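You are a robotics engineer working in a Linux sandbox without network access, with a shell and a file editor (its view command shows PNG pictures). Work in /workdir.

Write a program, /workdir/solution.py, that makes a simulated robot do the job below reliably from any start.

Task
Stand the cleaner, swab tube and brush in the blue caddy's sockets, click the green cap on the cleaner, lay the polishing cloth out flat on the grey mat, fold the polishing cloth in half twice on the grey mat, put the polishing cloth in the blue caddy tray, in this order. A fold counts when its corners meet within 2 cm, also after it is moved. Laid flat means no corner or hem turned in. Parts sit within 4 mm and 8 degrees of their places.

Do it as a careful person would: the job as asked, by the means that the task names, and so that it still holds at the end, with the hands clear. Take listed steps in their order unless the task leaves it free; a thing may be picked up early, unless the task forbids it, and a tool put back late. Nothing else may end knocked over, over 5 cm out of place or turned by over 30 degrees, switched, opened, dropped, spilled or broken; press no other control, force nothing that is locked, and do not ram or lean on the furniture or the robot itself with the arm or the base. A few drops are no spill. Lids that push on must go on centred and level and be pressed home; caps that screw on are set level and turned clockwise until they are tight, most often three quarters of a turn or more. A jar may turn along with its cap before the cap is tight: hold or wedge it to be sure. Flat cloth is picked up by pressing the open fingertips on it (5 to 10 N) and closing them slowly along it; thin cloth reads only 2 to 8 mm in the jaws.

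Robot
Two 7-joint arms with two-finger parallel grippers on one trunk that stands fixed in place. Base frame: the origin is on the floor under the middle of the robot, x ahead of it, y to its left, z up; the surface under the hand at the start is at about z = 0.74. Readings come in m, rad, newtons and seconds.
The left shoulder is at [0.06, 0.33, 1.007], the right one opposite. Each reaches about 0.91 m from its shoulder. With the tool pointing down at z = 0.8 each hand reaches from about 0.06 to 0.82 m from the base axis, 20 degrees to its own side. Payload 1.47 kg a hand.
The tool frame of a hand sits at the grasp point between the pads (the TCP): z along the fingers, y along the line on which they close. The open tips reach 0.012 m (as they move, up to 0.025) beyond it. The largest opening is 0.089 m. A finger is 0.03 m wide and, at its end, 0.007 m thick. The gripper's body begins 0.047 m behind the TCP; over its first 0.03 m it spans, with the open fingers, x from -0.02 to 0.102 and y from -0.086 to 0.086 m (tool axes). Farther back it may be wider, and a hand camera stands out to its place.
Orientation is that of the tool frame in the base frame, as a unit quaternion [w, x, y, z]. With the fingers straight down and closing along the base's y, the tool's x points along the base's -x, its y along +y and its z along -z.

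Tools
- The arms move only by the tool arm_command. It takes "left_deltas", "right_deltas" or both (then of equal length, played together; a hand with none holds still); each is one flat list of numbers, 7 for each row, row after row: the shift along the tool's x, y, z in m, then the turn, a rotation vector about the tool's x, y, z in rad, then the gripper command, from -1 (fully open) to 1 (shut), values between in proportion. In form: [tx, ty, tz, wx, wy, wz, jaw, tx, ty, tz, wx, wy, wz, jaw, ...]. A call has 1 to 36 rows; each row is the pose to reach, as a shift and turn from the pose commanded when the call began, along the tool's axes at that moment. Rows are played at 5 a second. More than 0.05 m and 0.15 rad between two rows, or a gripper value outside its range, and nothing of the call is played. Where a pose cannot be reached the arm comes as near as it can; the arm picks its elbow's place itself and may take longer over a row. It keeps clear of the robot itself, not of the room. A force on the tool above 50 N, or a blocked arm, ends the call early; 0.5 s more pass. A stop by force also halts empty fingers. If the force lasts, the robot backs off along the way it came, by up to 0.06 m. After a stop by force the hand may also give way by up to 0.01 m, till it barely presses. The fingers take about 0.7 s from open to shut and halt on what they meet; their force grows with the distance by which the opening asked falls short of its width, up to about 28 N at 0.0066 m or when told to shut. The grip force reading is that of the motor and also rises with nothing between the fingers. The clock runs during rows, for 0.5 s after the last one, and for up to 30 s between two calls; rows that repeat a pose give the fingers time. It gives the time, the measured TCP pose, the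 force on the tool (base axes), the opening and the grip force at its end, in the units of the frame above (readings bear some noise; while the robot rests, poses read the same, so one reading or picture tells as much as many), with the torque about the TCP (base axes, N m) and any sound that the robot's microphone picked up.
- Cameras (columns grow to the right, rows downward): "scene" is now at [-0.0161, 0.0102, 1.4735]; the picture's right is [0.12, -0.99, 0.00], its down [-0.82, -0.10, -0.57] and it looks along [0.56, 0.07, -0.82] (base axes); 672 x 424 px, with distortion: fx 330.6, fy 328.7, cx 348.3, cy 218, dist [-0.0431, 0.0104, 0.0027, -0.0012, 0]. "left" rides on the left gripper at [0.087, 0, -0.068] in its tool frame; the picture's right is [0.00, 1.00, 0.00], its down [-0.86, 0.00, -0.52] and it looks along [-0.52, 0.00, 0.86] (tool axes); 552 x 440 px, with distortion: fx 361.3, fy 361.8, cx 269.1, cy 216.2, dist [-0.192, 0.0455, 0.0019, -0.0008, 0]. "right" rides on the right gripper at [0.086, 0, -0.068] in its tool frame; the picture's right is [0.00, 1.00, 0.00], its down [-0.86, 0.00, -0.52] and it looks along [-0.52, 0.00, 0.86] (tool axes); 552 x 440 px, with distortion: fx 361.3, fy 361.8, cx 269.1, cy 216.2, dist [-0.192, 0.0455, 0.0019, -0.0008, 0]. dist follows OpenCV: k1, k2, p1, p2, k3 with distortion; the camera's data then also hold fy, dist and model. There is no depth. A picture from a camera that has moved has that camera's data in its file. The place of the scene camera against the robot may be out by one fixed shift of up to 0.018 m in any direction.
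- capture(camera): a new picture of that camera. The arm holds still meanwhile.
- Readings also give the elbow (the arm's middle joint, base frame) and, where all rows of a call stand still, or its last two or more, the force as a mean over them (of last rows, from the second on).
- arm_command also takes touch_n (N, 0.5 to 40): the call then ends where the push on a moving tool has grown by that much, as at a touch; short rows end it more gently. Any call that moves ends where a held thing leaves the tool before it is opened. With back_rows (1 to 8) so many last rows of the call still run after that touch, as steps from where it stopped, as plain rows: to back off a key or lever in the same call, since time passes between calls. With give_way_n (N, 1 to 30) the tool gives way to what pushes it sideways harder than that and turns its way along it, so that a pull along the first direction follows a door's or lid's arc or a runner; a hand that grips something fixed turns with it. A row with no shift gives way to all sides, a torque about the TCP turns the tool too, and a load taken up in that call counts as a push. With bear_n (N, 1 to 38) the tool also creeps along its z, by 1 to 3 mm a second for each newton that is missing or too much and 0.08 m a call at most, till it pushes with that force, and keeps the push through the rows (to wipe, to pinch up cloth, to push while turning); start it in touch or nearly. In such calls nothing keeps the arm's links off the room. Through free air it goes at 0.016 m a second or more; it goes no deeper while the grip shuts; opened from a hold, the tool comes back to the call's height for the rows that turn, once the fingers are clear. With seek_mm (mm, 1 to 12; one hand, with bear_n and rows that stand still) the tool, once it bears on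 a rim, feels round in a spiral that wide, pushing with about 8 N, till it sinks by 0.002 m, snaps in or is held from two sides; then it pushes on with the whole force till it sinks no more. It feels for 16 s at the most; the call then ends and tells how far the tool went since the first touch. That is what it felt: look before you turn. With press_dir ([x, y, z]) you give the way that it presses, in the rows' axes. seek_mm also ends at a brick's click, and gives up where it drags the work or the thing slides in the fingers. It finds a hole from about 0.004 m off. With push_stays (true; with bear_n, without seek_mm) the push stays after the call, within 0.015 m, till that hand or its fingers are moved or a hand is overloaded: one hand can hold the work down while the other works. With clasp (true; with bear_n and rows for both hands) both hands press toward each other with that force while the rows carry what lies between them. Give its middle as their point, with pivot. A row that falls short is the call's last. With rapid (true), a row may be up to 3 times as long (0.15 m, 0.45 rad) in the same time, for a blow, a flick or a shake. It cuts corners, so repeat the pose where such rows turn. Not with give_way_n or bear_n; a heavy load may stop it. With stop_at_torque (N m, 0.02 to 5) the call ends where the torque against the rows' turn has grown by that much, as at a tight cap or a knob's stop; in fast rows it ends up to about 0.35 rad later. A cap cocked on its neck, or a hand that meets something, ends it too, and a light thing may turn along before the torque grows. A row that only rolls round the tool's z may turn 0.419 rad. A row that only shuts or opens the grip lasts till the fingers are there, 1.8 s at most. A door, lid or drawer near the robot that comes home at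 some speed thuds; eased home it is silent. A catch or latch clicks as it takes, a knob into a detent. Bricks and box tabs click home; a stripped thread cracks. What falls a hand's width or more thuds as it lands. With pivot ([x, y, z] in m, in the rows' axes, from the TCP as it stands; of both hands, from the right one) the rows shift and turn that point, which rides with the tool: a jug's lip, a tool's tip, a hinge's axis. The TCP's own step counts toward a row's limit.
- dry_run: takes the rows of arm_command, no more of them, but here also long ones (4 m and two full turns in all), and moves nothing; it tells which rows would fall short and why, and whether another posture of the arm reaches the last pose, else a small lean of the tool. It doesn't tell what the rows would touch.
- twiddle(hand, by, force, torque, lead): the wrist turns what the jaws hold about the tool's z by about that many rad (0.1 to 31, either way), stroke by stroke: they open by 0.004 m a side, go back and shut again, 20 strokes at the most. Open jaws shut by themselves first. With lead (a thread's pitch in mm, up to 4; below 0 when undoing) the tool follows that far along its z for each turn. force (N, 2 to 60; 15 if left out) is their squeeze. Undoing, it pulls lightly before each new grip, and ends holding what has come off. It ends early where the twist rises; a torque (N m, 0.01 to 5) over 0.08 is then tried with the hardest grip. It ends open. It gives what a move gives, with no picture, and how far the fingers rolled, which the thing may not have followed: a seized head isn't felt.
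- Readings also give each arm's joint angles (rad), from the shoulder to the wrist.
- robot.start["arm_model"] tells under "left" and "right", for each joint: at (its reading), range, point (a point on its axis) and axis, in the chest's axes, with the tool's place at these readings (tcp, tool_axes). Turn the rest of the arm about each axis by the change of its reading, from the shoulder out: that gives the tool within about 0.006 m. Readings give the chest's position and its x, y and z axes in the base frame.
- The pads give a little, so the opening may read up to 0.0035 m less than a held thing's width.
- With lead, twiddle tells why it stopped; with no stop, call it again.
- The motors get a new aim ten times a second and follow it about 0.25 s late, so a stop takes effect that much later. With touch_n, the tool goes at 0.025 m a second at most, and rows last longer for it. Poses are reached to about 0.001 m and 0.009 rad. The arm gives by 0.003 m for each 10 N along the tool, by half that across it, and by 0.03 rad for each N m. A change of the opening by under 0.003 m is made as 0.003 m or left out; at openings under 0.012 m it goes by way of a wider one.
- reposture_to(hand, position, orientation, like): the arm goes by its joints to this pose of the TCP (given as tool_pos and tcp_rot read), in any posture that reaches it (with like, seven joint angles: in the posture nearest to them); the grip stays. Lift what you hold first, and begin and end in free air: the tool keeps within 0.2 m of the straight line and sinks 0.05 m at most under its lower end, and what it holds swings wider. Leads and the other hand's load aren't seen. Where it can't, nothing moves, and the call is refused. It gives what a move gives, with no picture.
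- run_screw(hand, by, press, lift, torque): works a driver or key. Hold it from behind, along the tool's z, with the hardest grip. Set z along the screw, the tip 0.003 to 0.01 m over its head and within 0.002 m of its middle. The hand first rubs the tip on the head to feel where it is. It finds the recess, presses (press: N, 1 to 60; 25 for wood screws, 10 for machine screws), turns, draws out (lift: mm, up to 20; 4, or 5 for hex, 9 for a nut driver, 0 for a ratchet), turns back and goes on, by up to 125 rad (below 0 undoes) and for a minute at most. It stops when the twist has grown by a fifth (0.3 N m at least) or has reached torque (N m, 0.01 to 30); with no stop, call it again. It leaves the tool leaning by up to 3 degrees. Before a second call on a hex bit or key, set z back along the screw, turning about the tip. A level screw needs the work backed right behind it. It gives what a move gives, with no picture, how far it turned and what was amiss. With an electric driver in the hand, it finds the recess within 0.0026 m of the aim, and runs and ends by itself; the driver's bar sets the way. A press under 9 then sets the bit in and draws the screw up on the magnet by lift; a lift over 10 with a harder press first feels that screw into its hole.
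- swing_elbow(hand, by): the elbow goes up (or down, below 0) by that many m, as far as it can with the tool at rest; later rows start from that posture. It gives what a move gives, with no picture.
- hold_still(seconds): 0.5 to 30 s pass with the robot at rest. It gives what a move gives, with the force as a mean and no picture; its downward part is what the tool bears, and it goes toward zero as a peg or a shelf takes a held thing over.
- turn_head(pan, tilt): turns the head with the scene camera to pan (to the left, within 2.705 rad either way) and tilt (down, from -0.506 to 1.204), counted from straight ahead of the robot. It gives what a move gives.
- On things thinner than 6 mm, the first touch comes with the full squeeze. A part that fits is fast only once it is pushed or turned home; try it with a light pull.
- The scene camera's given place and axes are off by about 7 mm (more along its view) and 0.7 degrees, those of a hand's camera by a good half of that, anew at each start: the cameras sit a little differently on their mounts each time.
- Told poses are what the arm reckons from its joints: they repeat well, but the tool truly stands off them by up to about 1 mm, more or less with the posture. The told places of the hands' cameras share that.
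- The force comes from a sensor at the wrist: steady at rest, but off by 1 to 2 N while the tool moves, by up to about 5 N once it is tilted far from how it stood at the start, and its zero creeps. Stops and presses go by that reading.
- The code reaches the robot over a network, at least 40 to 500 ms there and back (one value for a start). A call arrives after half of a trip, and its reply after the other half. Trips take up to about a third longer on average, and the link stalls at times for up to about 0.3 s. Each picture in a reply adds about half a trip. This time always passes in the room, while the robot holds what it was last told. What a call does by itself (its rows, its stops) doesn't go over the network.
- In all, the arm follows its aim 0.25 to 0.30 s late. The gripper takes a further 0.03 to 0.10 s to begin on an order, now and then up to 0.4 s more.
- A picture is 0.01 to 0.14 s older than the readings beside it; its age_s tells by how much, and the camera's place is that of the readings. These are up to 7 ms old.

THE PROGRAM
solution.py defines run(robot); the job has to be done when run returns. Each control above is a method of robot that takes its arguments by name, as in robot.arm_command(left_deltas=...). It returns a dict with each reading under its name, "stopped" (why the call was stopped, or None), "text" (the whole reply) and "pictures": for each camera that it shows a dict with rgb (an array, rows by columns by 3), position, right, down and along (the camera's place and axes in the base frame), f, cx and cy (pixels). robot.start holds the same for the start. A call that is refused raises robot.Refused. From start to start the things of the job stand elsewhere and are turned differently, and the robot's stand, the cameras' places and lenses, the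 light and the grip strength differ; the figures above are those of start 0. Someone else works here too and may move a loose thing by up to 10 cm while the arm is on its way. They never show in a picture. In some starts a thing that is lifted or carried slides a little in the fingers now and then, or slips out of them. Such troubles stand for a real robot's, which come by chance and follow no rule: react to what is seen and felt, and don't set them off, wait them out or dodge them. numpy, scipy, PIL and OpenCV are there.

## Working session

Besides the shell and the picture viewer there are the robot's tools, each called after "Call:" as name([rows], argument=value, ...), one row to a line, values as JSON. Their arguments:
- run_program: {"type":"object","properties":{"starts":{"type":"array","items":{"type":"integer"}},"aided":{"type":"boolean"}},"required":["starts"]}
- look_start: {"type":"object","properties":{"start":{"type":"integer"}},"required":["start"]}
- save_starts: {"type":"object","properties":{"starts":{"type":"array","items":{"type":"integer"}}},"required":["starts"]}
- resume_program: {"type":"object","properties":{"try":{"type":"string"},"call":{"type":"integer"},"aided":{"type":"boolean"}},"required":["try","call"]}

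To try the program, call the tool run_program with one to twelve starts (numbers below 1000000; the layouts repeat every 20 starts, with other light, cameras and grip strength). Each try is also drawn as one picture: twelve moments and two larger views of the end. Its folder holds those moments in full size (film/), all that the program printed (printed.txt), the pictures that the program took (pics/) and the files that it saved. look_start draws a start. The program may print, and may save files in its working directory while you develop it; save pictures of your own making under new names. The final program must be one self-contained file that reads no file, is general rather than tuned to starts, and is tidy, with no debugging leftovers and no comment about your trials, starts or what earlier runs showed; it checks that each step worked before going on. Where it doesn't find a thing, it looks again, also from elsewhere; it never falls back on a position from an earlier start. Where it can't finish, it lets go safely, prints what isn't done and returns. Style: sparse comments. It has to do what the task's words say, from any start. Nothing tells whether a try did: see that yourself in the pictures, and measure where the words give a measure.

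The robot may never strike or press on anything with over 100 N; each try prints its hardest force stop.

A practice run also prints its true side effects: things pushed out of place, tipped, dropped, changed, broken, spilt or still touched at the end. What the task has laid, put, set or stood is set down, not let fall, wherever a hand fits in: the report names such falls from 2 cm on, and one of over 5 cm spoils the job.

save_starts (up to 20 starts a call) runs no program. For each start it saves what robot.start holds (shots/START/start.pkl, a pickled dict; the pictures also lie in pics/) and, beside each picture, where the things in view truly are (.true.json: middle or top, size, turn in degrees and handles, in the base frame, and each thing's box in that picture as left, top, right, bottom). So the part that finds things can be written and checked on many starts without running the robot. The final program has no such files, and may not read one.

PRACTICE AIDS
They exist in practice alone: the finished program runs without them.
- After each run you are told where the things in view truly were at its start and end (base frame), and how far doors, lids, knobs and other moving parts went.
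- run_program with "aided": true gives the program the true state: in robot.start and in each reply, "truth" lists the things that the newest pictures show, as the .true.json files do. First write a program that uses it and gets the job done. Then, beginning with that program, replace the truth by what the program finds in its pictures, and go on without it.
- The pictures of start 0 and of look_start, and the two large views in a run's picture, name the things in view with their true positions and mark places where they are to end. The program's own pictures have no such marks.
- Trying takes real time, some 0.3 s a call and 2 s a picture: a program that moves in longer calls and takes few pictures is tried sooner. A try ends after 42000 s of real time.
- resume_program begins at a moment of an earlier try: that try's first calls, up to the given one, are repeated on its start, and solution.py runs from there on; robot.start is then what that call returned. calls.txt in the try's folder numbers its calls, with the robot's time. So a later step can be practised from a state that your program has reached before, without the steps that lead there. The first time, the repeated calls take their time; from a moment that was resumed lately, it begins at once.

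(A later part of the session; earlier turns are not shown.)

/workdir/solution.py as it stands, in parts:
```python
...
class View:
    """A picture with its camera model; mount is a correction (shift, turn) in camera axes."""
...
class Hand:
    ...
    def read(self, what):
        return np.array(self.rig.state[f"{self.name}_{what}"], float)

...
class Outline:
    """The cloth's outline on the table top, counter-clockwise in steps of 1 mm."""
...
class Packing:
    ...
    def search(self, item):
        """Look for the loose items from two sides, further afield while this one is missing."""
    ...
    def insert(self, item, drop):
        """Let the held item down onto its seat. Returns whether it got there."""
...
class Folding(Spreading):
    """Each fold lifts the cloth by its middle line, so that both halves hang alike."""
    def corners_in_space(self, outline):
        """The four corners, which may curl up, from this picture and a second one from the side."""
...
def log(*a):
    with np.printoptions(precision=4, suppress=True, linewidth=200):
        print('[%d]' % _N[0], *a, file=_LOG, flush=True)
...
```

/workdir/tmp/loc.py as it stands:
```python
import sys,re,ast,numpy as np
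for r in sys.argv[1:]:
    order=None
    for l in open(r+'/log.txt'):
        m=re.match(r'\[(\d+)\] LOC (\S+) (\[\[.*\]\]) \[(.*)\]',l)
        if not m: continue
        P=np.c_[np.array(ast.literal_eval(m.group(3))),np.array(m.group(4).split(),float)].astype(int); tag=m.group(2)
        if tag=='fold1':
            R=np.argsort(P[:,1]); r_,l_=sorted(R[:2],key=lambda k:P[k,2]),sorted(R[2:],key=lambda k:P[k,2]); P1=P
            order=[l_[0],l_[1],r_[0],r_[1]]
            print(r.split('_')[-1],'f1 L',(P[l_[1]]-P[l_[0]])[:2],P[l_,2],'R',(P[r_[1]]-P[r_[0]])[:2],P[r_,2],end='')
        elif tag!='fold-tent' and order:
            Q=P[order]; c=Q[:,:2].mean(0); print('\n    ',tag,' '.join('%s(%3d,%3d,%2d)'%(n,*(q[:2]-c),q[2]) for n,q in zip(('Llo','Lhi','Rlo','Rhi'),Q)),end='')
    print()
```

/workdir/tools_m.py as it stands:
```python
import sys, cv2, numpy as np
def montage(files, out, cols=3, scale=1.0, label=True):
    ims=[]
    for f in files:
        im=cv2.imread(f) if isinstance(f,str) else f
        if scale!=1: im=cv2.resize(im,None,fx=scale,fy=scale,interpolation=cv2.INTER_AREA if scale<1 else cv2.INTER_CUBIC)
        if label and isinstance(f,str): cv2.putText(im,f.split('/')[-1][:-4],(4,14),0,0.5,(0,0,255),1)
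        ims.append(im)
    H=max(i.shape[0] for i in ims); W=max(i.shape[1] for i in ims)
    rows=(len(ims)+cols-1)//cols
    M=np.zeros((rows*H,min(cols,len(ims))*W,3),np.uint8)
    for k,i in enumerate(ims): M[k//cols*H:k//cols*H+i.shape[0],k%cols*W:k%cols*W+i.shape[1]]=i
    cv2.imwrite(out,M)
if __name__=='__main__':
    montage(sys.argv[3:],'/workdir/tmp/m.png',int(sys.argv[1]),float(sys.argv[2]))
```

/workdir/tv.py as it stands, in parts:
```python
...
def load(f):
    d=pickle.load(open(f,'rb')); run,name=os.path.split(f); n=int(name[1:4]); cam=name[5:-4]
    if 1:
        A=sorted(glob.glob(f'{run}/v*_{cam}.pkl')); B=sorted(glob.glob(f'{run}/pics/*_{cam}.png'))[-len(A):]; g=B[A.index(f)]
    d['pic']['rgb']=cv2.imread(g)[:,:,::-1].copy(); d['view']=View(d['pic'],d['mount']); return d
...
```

View /workdir/tmp/m.png

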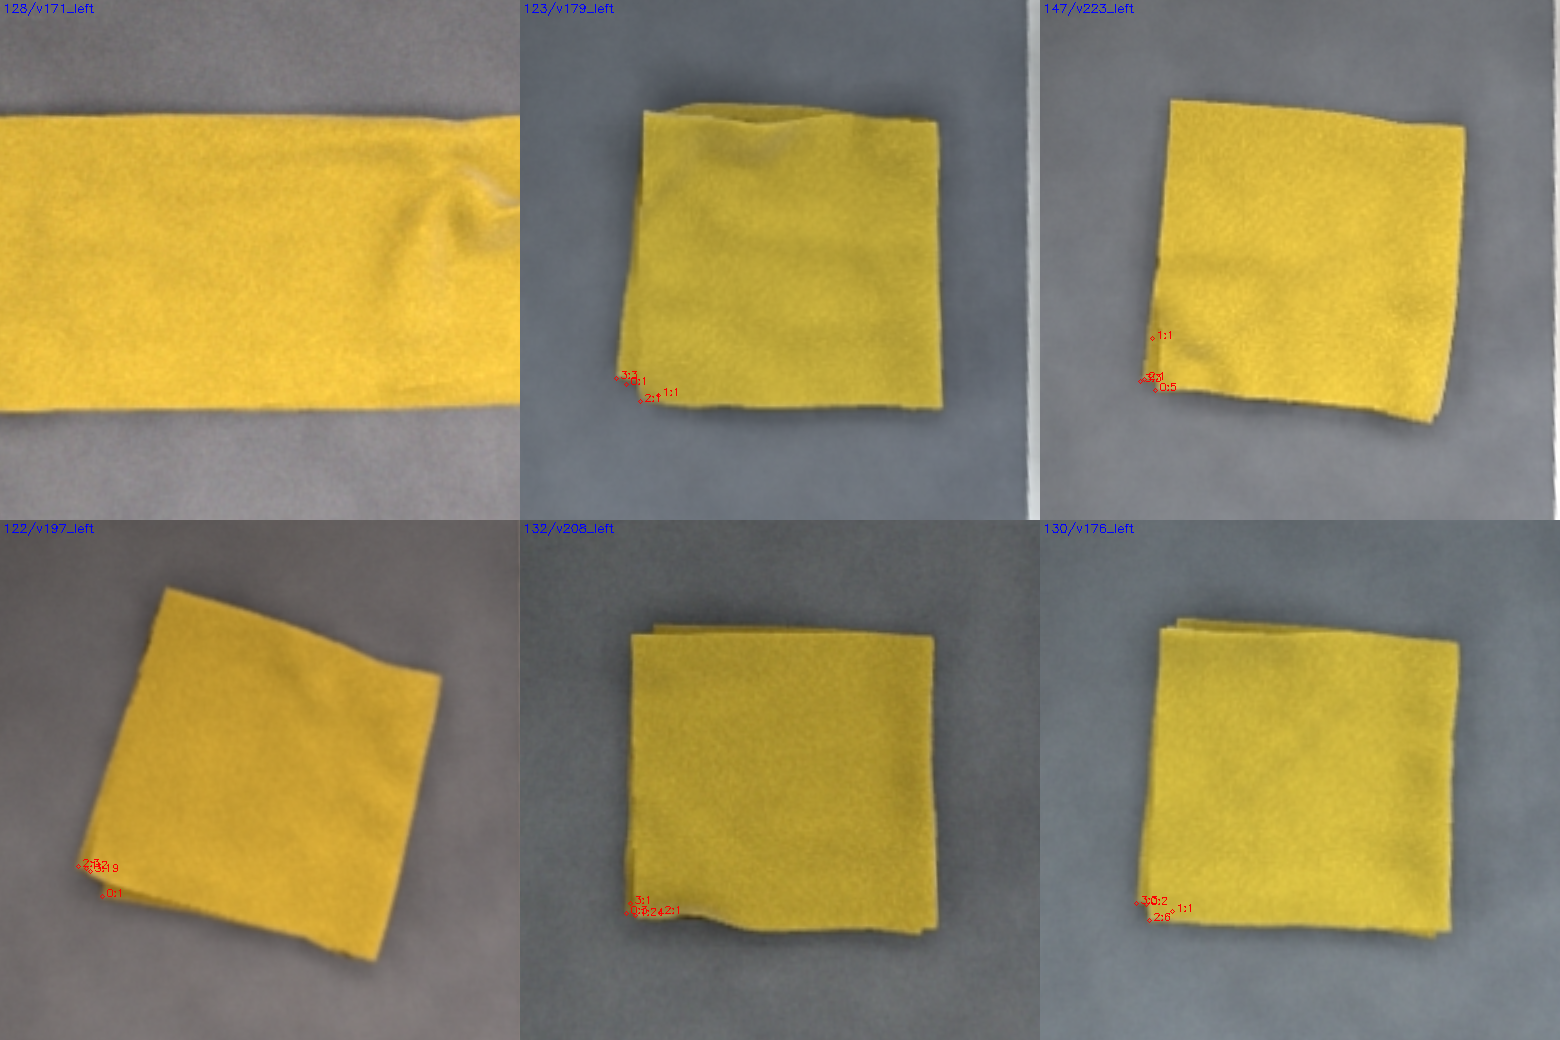

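```bash
cd /workdir && for r in runs/029_* runs/03[0-3]_*; do echo $r; grep "LOC" $r/log.txt | python -c "
import sys,re,ast,numpy as np
for l in sys.stdin:
    m=re.match(r'\[(\d+)\] LOC (\S+) (\[\[.*\]\]) \[(.*)\]',l); P=np.array(ast.literal_eval(m.group(3))); 
    if m.group(2) in('fold1','fold-tent'): continue
    print('  ',m.group(2),(P-P.mean(0)).round().astype(int).tolist(),m.group(4))
"; done; grep -m1 "LOC fold1" runs/032_*/log.txt; cat rl.sh; cat tmp/m2.py | head -60
```

```text
runs/029_start102
   carry [[-6, -6], [9, -5], [-2, -1], [-2, 12]] 40. 32. 30. 40.
   carry [[6, -6], [8, 10], [0, -2], [-14, -4]] -51. -59. -60. -50.
   carry [[10, -9], [-3, 6], [-6, 3], [-1, 1]] 1. 1. 2. 6.
   carry [[-9, -10], [6, 3], [3, 6], [1, 2]] 1. 1. 2. 5.
   free [[-10, -10], [6, 3], [2, 7], [0, 0]] 1. 1. 2. 6.
   fold2 [[-10, -10], [6, 3], [2, 7], [0, 0]] 1. 1. 2. 6.
runs/030_start102
   hang [[-10, -6], [12, 0], [0, 0], [-2, 6]] 46. 37. 35. 44.
   straight [[10, -7], [-2, 7], [-5, 2], [-2, -1]] 1. 1. 2. 5.
   fold2 [[-8, -12], [6, 3], [2, 7], [0, 1]] 1. 1. 2. 5.
   scoop [[-8, -11], [6, 4], [2, 7], [0, 1]] 1. 1. 2. 6.
   up [[-8, -12], [6, 4], [2, 6], [0, 2]] 1. 1. 2. 4.
   fold2 [[-8, -11], [6, 3], [2, 6], [0, 1]] 1. 1. 2. 6.
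runs/031_start102
   mid [[-4, -117], [0, -115], [4, 119], [0, 113]] 2. 1. 1. 2.
   up80 [[-7, -78], [-3, -76], [7, 80], [4, 74]] 3. 1. 1. 2.
   up125 [[-6, -20], [2, -25], [4, 23], [0, 21]] 3. 1. 1. 3.
   up165 [[-4, -7], [10, -7], [-2, 0], [-4, 13]] 42. 32. 31. 41.
runs/032_start102
   hang [[-8, -13], [4, 1], [0, 3], [4, 9]] 51. 44. 39. 46.
   straight [[9, -6], [-1, 5], [-5, -2], [-2, 4]] 1. 1. 2. 4.
   fold2 [[-6, -9], [6, 0], [0, 6], [1, 3]] 1. 1. 1. 4.
runs/033_start102
   straight [[8, -7], [-2, 5], [-4, 2], [-2, 1]] 1. 1. 2. 6.
   pivot [[-7, -9], [4, 3], [2, 5], [1, 2]] 1. 1. 2. 6.
   leaned [[-7, -8], [4, 3], [3, 5], [1, 1]] 1. 1. 2. 6.
   fold2 [[-8, -8], [4, 3], [2, 5], [0, -1]] 1. 1. 2. 7.
[2] LOC fold1 [[-97, -135], [-93, -132], [-96, 162], [-98, 155]] [2. 1. 1. 2.]
#!/bin/bash
d=$(ls -dt runs/*/ | head -1); python tmp/loc.py ${d%/}; grep -h "SEE\|PINCH\|STOP\|Error\|Unfin\|line " $d/log.txt | cut -d']' -f2- | sed 's/SEE //;s/PINCH //' | tr '\n' ';'; echo; date
from mock import *
S._LOG=open('log.txt','w')
rb,b,c=setup('/workdir/runs/023_start16/v071_left.pkl'); rb.held=0.004; o=c.look(); print(c.is_halved(o), c.raise_ridge(o), c.fold_again(o), len(c.edge_grips(o)), rb.mingap, rb.rows)
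rb,b,c=setup('/workdir/runs/023_start16/v090_left.pkl'); rb.held=0.004; o=c.look(); print(c.is_quartered(o), c.put_away(o)[1], c.in_tray(o)); c.unfold(o); c.fetch(o, 0.03); print(rb.mingap, rb.rows)
rb,b,c=setup('/workdir/runs/023_start16/v059_left.pkl'); o=c.spread(); print(c.fold_twice(o)[1])
```

```bash
cd /workdir && ls runs/041_start123/v4[5-7]* runs/041_start128/v4[4-5]*; python tv.py 4 0.11 0.0006 runs/041_start123/v458_left.pkl runs/041_start123/v468_right.pkl runs/041_start128/v446_left.pkl runs/041_start128/v456_right.pkl runs/041_start123/v166_left.pkl runs/041_start124/v193_left.pkl runs/041_start128/v282_left.pkl runs/041_start147/v210_left.pkl; grep -A14 "^\[460\]" runs/041_start123/log.txt | cut -c1-190 | head -24
```

```text
runs/041_start123/v458_left.pkl
runs/041_start123/v460_right.pkl
runs/041_start123/v468_right.pkl
runs/041_start123/v475_left.pkl
runs/041_start128/v446_left.pkl
runs/041_start128/v448_right.pkl
runs/041_start128/v456_right.pkl
[460]   pic right [[0.413, 0.024, 0.741], [0.41, 0.024, 0.743], [0.408, 0.017, 0.749], [0.407, 0.015, 0.741]] 0.26 0.755
[460] CADDY [ 0.4964 -0.3078] 0.0 [0.498, -0.309, 0.756]
[461]   . r t1380 r7784 [ 0.46  -0.133  0.776 -3.236  0.01   0.172  0.028] w 0.028 F [-0.2 -0.6 -0.1]   
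[462]   . r t1382 r7794 [ 0.461 -0.132  0.768 -3.238  0.014  0.168  0.028] w 0.0285 F [-3.6 -1.8  7.5] {'bear_n': 8}  
[463]   . r t1385 r7815 [ 0.465 -0.117  0.769 -3.24   0.008 -0.002  0.   ] w 0.004 F [ 0.2 -2.1  8.6]   
[463] PINCH shut [0.004]
[464]   . r t1386 r7822 [ 0.463 -0.117  0.79  -3.238  0.002 -0.002  0.   ] w 0.0035 F [-0.2  0.  -0.3]   
[464] PINCH scoop [0.0035]
[465]   . r t1389 r7850 [ 0.468 -0.37   0.777 -3.138 -0.002  0.006  0.   ] w 0.004 F [-0.6  1.   0.6]   
[465] PINCH in [0.004]
[466]   . r t1392 r7870 [ 0.468 -0.371  0.797 -3.142 -0.002  0.008  0.034] w 0.0344 F [-0.4 -0.5 -0.1]   
[467]   . r t1394 r7884 [ 0.462 -0.306  1.108 -3.142  0.307 -0.004  0.089] w 0.0888 F [-0.2  0.1 -0.1]   
[468]   pic right [[0.398, -0.235, 0.747], [0.395, -0.235, 0.748], [0.379, -0.278, 0.754], [0.395, -0.241, 0.746]] 0.27 0.781
[468] LOC tray [[-73, -225], [-76, -225], [-92, -268], [-76, -231]] [ 7.  8. 14.  6.]
[468] SEE tray G48 154x166 a232 c49
[468] ACT redo
```

View /workdir/tmp/m.png

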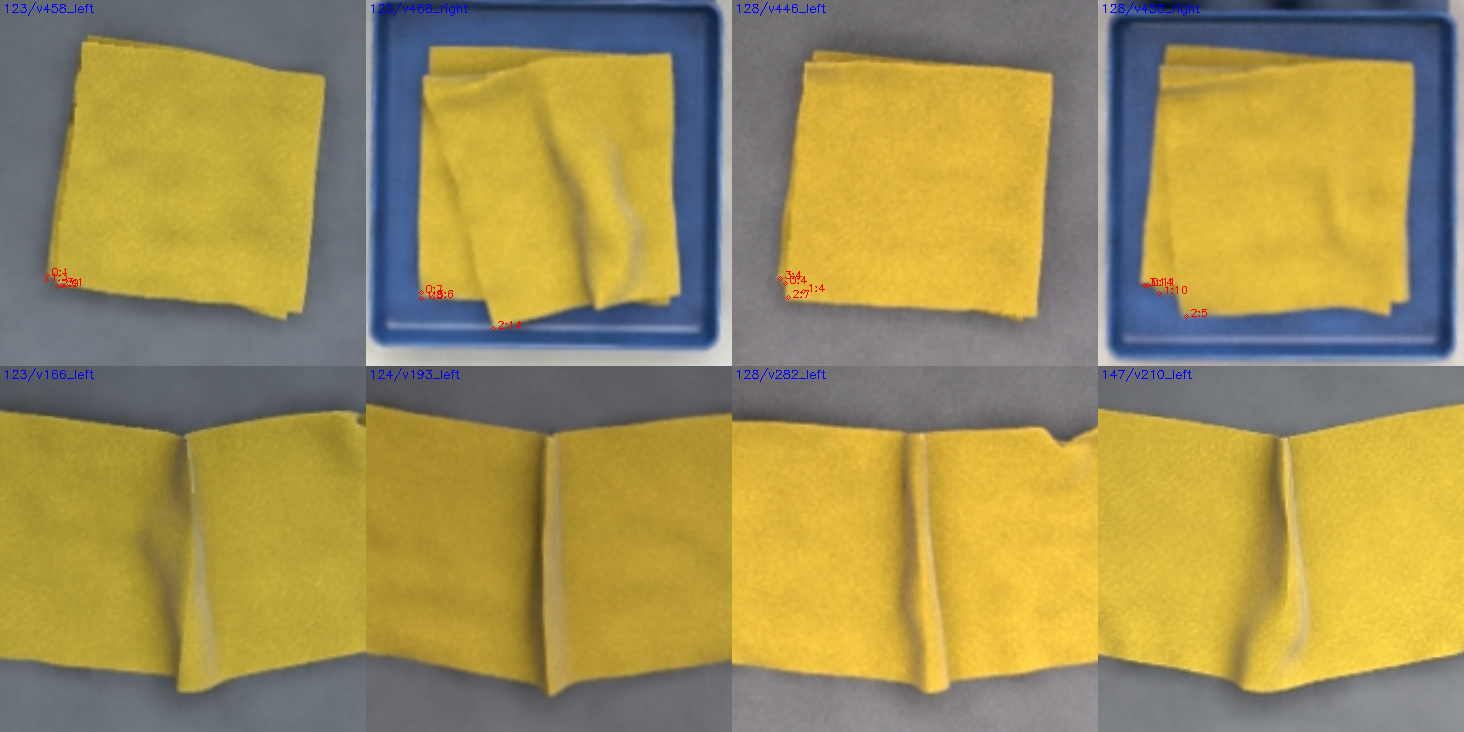

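```bash
cd /workdir && cat tmp/mock.py | head -70; cat > tmp/cz.py <<'E'
import sys,glob,re,os
sys.path.insert(0,'/workdir'); os.chdir('/workdir/tmp')
import solution as S, tv, numpy as np
for r in sorted(glob.glob('/workdir/runs/041_*')+glob.glob('/workdir/runs/034_*')):
    L=open(r+'/log.txt').read(); z0=float(re.search(r'MAT \[.*?\] (\S+)',L).group(1))
    fs=sorted(glob.glob(r+'/v*_left.pkl'))
    for n in re.findall(r'\[(\d+)\] LOC fold1',L):
        k=[i for i,f in enumerate(fs) if int(os.path.basename(f)[1:4])==int(n)][0]
        ds=[tv.load(f) for f in fs[k-2:k]]; C=np.array(ds[0]['truth']['polishing cloth']['own_corners'])
        os_=[S.Outline(S.View(d['pic'],d['mount']),C.mean(0)[:2],z0+0.001) for d in ds]
        class B: pass
        f=S.Folding.__new__(S.Folding); f.left=None; f.view=lambda *a:os_[1]
        P=f.corners_in_space(os_[0])
        if P is None: print(r[-3:],None); continue
        T=C[[np.argmin(np.linalg.norm(C-p,axis=1)) for p in P]]
        print(r[-8:],'true z',np.round(1000*(T[:,2]-0.74)),'est',np.round(1000*(P[:,2]-z0)),'xy err',np.round(1000*np.linalg.norm((P-T)[:,:2],axis=1)))
E
python tmp/cz.py
```

```text
import sys,glob,re,os,pickle; sys.path.insert(0,'/workdir'); os.chdir('/workdir/tmp')
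import solution as S, numpy as np
from scipy.spatial.transform import Rotation as R
from tv import load
class Robot:
    class Refused(Exception): pass
    def __init__(s,f):
        s.d=load(f); s.start=dict(s.d['state']); s.start['pictures']={}; s.st=dict(s.start); s.mingap=9; s.held=0.0024; s.rows=0
    def reply(s,stop=None): return dict(s.st,stopped=stop,text='head',time=s.rows/5)
    def arm_command(s,**a):
        tracks={}
        for h in ('left','right'):
            p=np.array(s.st[h+'_tool_pos']); r=R.from_quat(np.roll(s.st[h+'_tcp_rot'],-1))
            if h+'_deltas' not in a: tracks[h]=[(p,r)]*36; continue
            D=np.array(a[h+'_deltas']).reshape(-1,7); assert 1<=len(D)<=36 and np.abs(D[:,6]).max()<=1 and np.isfinite(D).all()
            T=[(p,r)]+[(p+r.apply(d[:3]),r*R.from_rotvec(d[3:6])) for d in D]
            for x,y in zip(T,T[1:]): assert np.linalg.norm(x[0]-y[0])<0.05 and (x[1].inv()*y[1]).magnitude()<0.15
            if 'touch_n' in a: T=T[:3]
            tracks[h]=T[1:]+[T[-1]]*36; p2,r2=T[-1]; n=len(D)
            b=lambda r: np.arctan2(*(-r.as_matrix()[1::-1,0])); j=list(s.st[h+'_joint angles']); sd=1 if h=='left' else -1
            az=lambda p: np.arctan2(p[1]-.33*sd,p[0]-.06)
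            j[6]+=sd*(np.unwrap([b(t[1]) for t in T])[-1]-b(r)-az(p2)+az(p)); j[2]=0
            if abs(j[6])>3.05: print('WRIST',h,j[6])
            s.st[h+'_joint angles']=j; s.st[h+'_tool_pos']=p2.tolist(); s.st[h+'_tcp_rot']=np.roll(r2.as_quat(),1).tolist(); s.st[h+'_grip_width']=max((1-D[-1,6])/2*S.OPEN,s.held)
        s.rows+=n
        for l,r in zip(*tracks.values()):
            L=[np.array([q[0]+q[1].apply([x,0,-0.08]) for x in np.linspace(0,0.075,4)]) for q in (l,r)]
            s.mingap=min(s.mingap,np.linalg.norm(L[0][:,None]-L[1],axis=-1).min())
        return s.reply('touch' if 'touch_n' in a else None)
    def capture(s,camera): return dict(s.reply(),pictures={camera:s.d['pic']})
    def hold_still(s,seconds): return s.reply()
    def reposture_to(s,hand,**a): return s.reply()
def setup(f):
    rb=Robot(f); b=S.Bench(rb); L=open(os.path.dirname(f)+'/log.txt').read(); m=re.search(r'MAT \[([-\d. ]+)\] ([\d.]+) ([-\d.e]+)',L)
    b.mat=S.Mat(*map(float,m.group(1).split()),0.74,float(m.group(3))); b.edge=-0.218; b.left.mount=b.right.mount=rb.d['mount']
    c=S.Folding(b,S.Caddy(b.mat.point(.033,-.305)[:2],0.0)); c.where=b.mat.centre; return rb,b,c
start112 true z [6. 8. 3. 1.] est [6. 5. 2. 1.] xy err [5. 4. 2. 2.]
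start113 true z [ 1. 12. 15.  1.] est [ 3.  3. 14.  3.] xy err [4. 2. 1. 3.]
start113 true z [11. 15.  3.  1.] est [ 9. 11.  3.  1.] xy err [1. 2. 2. 2.]
start114 true z [5. 2. 6. 1.] est [6. 4. 7. 0.] xy err [4. 4. 4. 4.]
start115 true z [ 1. 15. 15.  1.] est [ 1.  7. 10. -0.] xy err [3. 2. 2. 2.]
start116 true z [11.  1. 10.  2.] est [10.  3. 10.  2.] xy err [4. 3. 2. 3.]
start117 true z [2. 5. 4. 1.] est [1. 6. 6. 4.] xy err [1. 2. 0. 4.]
start117 true z [ 1.  4. 10.  1.] est [ 1. 12.  9.  3.] xy err [1. 4. 1. 3.]
start118 true z [ 6. 12.  1.  1.] est [ 6. 11.  1.  1.] xy err [2. 4. 3. 1.]
start119 true z [ 1.  4. 14.  1.] est [ 1.  6. 10.  1.] xy err [1. 2. 5. 3.]
start120 true z [ 6. 17.  5.  2.] est [ 5. 13.  4.  3.] xy err [2. 2. 2. 2.]
start121 true z [ 1. 12.  2.  1.] est [3. 9. 3. 2.] xy err [4. 3. 3. 2.]
start121 true z [ 1. 17. 17.  1.] est [ 1. 16. 14.  2.] xy err [3. 5. 2. 2.]
start126 true z [ 1. 19. 14.  3.] est [1. 4. 7. 3.] xy err [3. 5. 1. 3.]
start127 true z [ 1. 12.  1.  1.] est [ 3. 10.  2.  2.] xy err [3. 3. 3. 1.]
start122 true z [ 1. 13.  3. 13.] est [ 2. 11.  4. 11.] xy err [3. 4. 3. 2.]
start123 true z [ 1.  8. 14.  1.] est [1. 4. 9. 0.] xy err [4. 2. 3. 4.]
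start123 true z [ 1.  1. 18.  4.] est [1. 5. 9. 2.] xy err [2. 2. 3. 3.]
start124 true z [ 1. 11. 14.  5.] est [ 3.  7. 10.  2.] xy err [3. 1. 1. 1.]
start125 true z [ 1.  3. 10.  1.] est [ 9. 10. 11.  4.] xy err [8. 3. 3. 7.]
start128 true z [ 1. 13.  1.  1.] est [ 3. 13.  1.  1.] xy err [2. 5. 4. 3.]
start128 true z [ 1. 19.  8.  8.] est [ 6. 20.  8. 11.] xy err [5. 6. 5. 3.]
start128 true z [ 1. 16.  1.  1.] est [ 7. 16.  4.  6.] xy err [5. 5. 6. 3.]
start128 true z [1. 4. 1. 1.] est [1. 8. 5. 5.] xy err [3. 6. 5. 4.]
start129 true z [1. 9. 8. 1.] est [1. 5. 6. 2.] xy err [3. 2. 3. 2.]
start130 true z [ 1. 11. 15.  1.] est [ 2. 11. 13.  1.] xy err [2. 3. 2. 2.]
start132 true z [ 1.  8.  3. 20.] est [ 1.  4.  0. 15.] xy err [1. 1. 2. 1.]
start133 true z [3. 1. 2. 1.] est [ 2. -0.  2.  1.] xy err [3. 3. 5. 3.]
start137 true z [1. 1. 7. 1.] est [-0.  0.  4.  1.] xy err [3. 2. 1. 3.]
start140 true z [ 1. 12. 16.  6.] est [-0.  6. 12.  5.] xy err [2. 1. 1. 3.]
start147 true z [ 1.  5. 17.  4.] est [ 2.  2. 10.  5.] xy err [3. 1. 4. 4.]
```

```bash
cd /workdir && cat > tmp/off.py <<'E'
import sys,re,ast,numpy as np
# outer-layer shortness (mm) at the L and R end, stage by stage
for r in sys.argv[1:]:
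    order=None
    for l in open(r+'/log.txt'):
        m=re.match(r'\[(\d+)\] LOC (\S+) (\[\[.*\]\]) \[(.*)\]',l)
        if not m: continue
        P=np.c_[np.array(ast.literal_eval(m.group(3))),np.array(m.group(4).split(),float)].astype(int); tag=m.group(2)
        if tag=='flat': F=P; continue
        if tag=='fold1':
            R=np.argsort(P[:,1]); r_,l_=sorted(R[:2],key=lambda k:P[k,2]),sorted(R[2:],key=lambda k:P[k,2])
            if 'F' in globals(): r_,l_=sorted(R[:2],key=lambda k:-F[k,0]),sorted(R[2:],key=lambda k:-F[k,0])
            order=[l_[0],l_[1],r_[0],r_[1]]; print('\n'+r[-3:],end=' ')
        if not order: continue
        Q=P[order]
        if tag in('fold1','fold-tent','hem','mid'): print('%s %d,%d'%(tag[-4:],Q[0,1]-Q[1,1],Q[3,1]-Q[2,1]),end=' | ')
        else:
            v=Q[:,2] if tag=='hang' else Q[:,0] if tag=='straight' else -Q[:,1]
            G=max(np.linalg.norm(a-b) for a in Q for b in Q); g=max(np.linalg.norm((a-b)[:2]) for a in Q for b in Q)
            print('%s %d,%d b%d g%d/%d'%(tag[:5],v[1]-v[0],v[3]-v[2],v[2]-v[0],g,G),end=' | ')
print()
E
python tmp/off.py runs/041_* runs/034_* | sed 's/fold2 [^|]*| fold2/fold2/'
```

```text
122 old1 7,-3 | tent 6,-4 | fold2 8,8 b4 g19/24 | tray 8,10 b2 g15/23 | 
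123 old1 -4,7 | tent -3,6 | fold2 12,16 b5 g22/22 | tray 16,16 b4 g22/22 | 
123 old1 -1,10 | tent -2,9 | fold2 7,9 b0 g10/11 | tray 43,6 b0 g47/47 | 
124 old1 3,-3 | tent 3,-3 | fold2 5,12 b2 g16/16 | tray 4,5 b1 g7/8 | 
125 old1 -5,7 | tent -5,7 | fold2 2,9 b2 g13/13 | tray 1,5 b0 g6/7 | 
128 old1 3,2 | tent 4,5 | fold2 15,-8 b247 g248/248 | 
128 old1 6,-5 | tent 6,-4 | fold2 13,22 b0 g29/29 | tray 16,21 b0 g29/29 | 
128 old1 1,28 | 
128 old1 -4,8 | tent -4,7 | fold2 5,11 b3 g16/16 | tray 23,7 b1 g31/32 | 
129 old1 -5,-2 | tent -3,-1 | fold2 -8,13 b-8 g19/19 | tray -9,9 b-9 g12/13 | 
130 old1 -1,6 | tent -1,5 | fold2 7,13 b5 g18/18 | tray 3,8 b1 g9/10 | 
132 old1 3,1 | tent 4,0 | fold2 7,15 b2 g17/25 | tray 5,16 b-1 g16/20 | 
133 old1 1,3 | tent 1,2 | fold2 10,8 b6 g16/18 | tray 5,3 b4 g8/13 | 
137 old1 0,4 | tent 0,4 | fold2 8,11 b3 g14/14 | tray 6,6 b0 g7/7 | 
140 old1 0,2 | tent 0,1 | fold2 5,10 b3 g13/14 | tray 4,3 b1 g4/15 | 
147 old1 0,9 | tent 0,8 | fold2 8,4 b2 g25/25 | tray 5,1 b2 g6/9 | 
112 old1 4,0 | tent 3,0 | fold2 13,40 b2 g44/44 | 
113 old1 0,0 | tent 0,0 | fold2 0,-2 b212 g212/212 | 
113 old1 -4,7 | tent -3,8 | fold2 -12,-5 b184 g197/197 | 
114 old1 -2,4 | tent -2,4 | fold2 4,10 b-1 g11/11 | tray 7,7 b-3 g11/14 | 
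115 old1 2,7 | tent 1,7 | fold2 8,10 b3 g14/14 | tray 8,4 b0 g8/10 | 
116 old1 2,6 | tent 2,6 | fold2 4,10 b10 g20/20 | tray 3,4 b4 g8/9 | 
117 old1 -3,4 | tent -3,4 | fold2 -8,9 b23 g40/40 | 
117 old1 -1,4 | tent -2,3 | fold2 6,14 b-4 g22/22 | 
118 old1 0,10 | tent 0,9 | fold2 9,10 b2 g13/14 | tray 36,6 b1 g41/41 | 
119 old1 0,7 | tent 0,6 | fold2 9,10 b3 g13/14 | tray 11,8 b0 g13/13 | 
120 old1 14,-11 | tent 17,-5 | fold2 20,21 b2 g28/28 | 
121 old1 -1,7 | 
121 old1 -4,8 | tent -3,8 | fold2 0,9 b0 g10/10 | tray 5,3 b0 g6/6 | 
126 old1 6,-2 | tent 5,-2 | fold2 9,9 b3 g14/14 | tray 7,5 b3 g8/9 | 
127 old1 -1,5 | tent -1,5 | fold2 4,8 b2 g10/10 | tray 7,4 b-1 g9/10 | 
```

```bash
cd /workdir && for s in 130 137 147; do grep -h " r[0-9]* " runs/041_start$s/log.txt | awk '{n=$1; gsub(/[][]/,"",n); if (n%20==0 && !(n in seen)) {seen[n]=1; printf "%s:%s/%s ", n,$4,$5}} END {print $1,$4,$5}'; done; cat tmp/ed.py; cat runs/041_start130/printed.txt; sed -n 1,73p src/c_caddy.py | grep -n "def \|TRAY\|FLOOR"
```

```text
20:t56/r118 40:t100/r269 60:t135/r372 80:t174/r488 100:t212/r613 120:t271/r1136 140:t342/r1704 160:t424/r2243 180:t483/r2721 [187] t504 r2934
20:t54/r116 40:t97/r254 60:t131/r356 80:t166/r460 100:t204/r583 120:t247/r781 140:t309/r1421 160:t384/r1783 200:t496/r2629 [204] t509 r2753
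20:t55/r115 40:t97/r245 60:t129/r337 80:t166/r444 120:t248/r785 140:t325/r1612 160:t401/r2363 180:t470/r2773 200:t534/r3159 220:t614/r3759 [234] t650 r4102
def sub(f, a, b):
    s = open(f).read(); assert s.count(a) == 1, (f, a, s.count(a)); open(f, 'w').write(s.replace(a, b))
def cut(f, a, b, new=''):
    s = open(f).read(); i = s.index(a); j = s.index(b, i); open(f, 'w').write(s[:i] + new + s[j:])
F = 'src/e_fold.py'; C = 'src/e_cloth.py'; A = 'src/a_core.py'; B = 'src/d_bench.py'; I = 'src/d_items.py'; S = 'src/c_cloth_see.py'
5:RIM_HEIGHT, FLOOR_HEIGHT = 0.032, 0.004
8:def blueness(rgb):
16:    SIZE, TRAY = np.array([0.256, 0.2]), 0.194
18:    def __init__(self, centre, angle):
22:    def point(self, ahead, left):
25:    def socket(self, item):
28:    def local(self, xy):
31:    def covers(self, xy, margin=0.0):
35:def find_caddy(view, guess, z):
52:def fit_ring(view, guess, z, radius, search=0.012):
```

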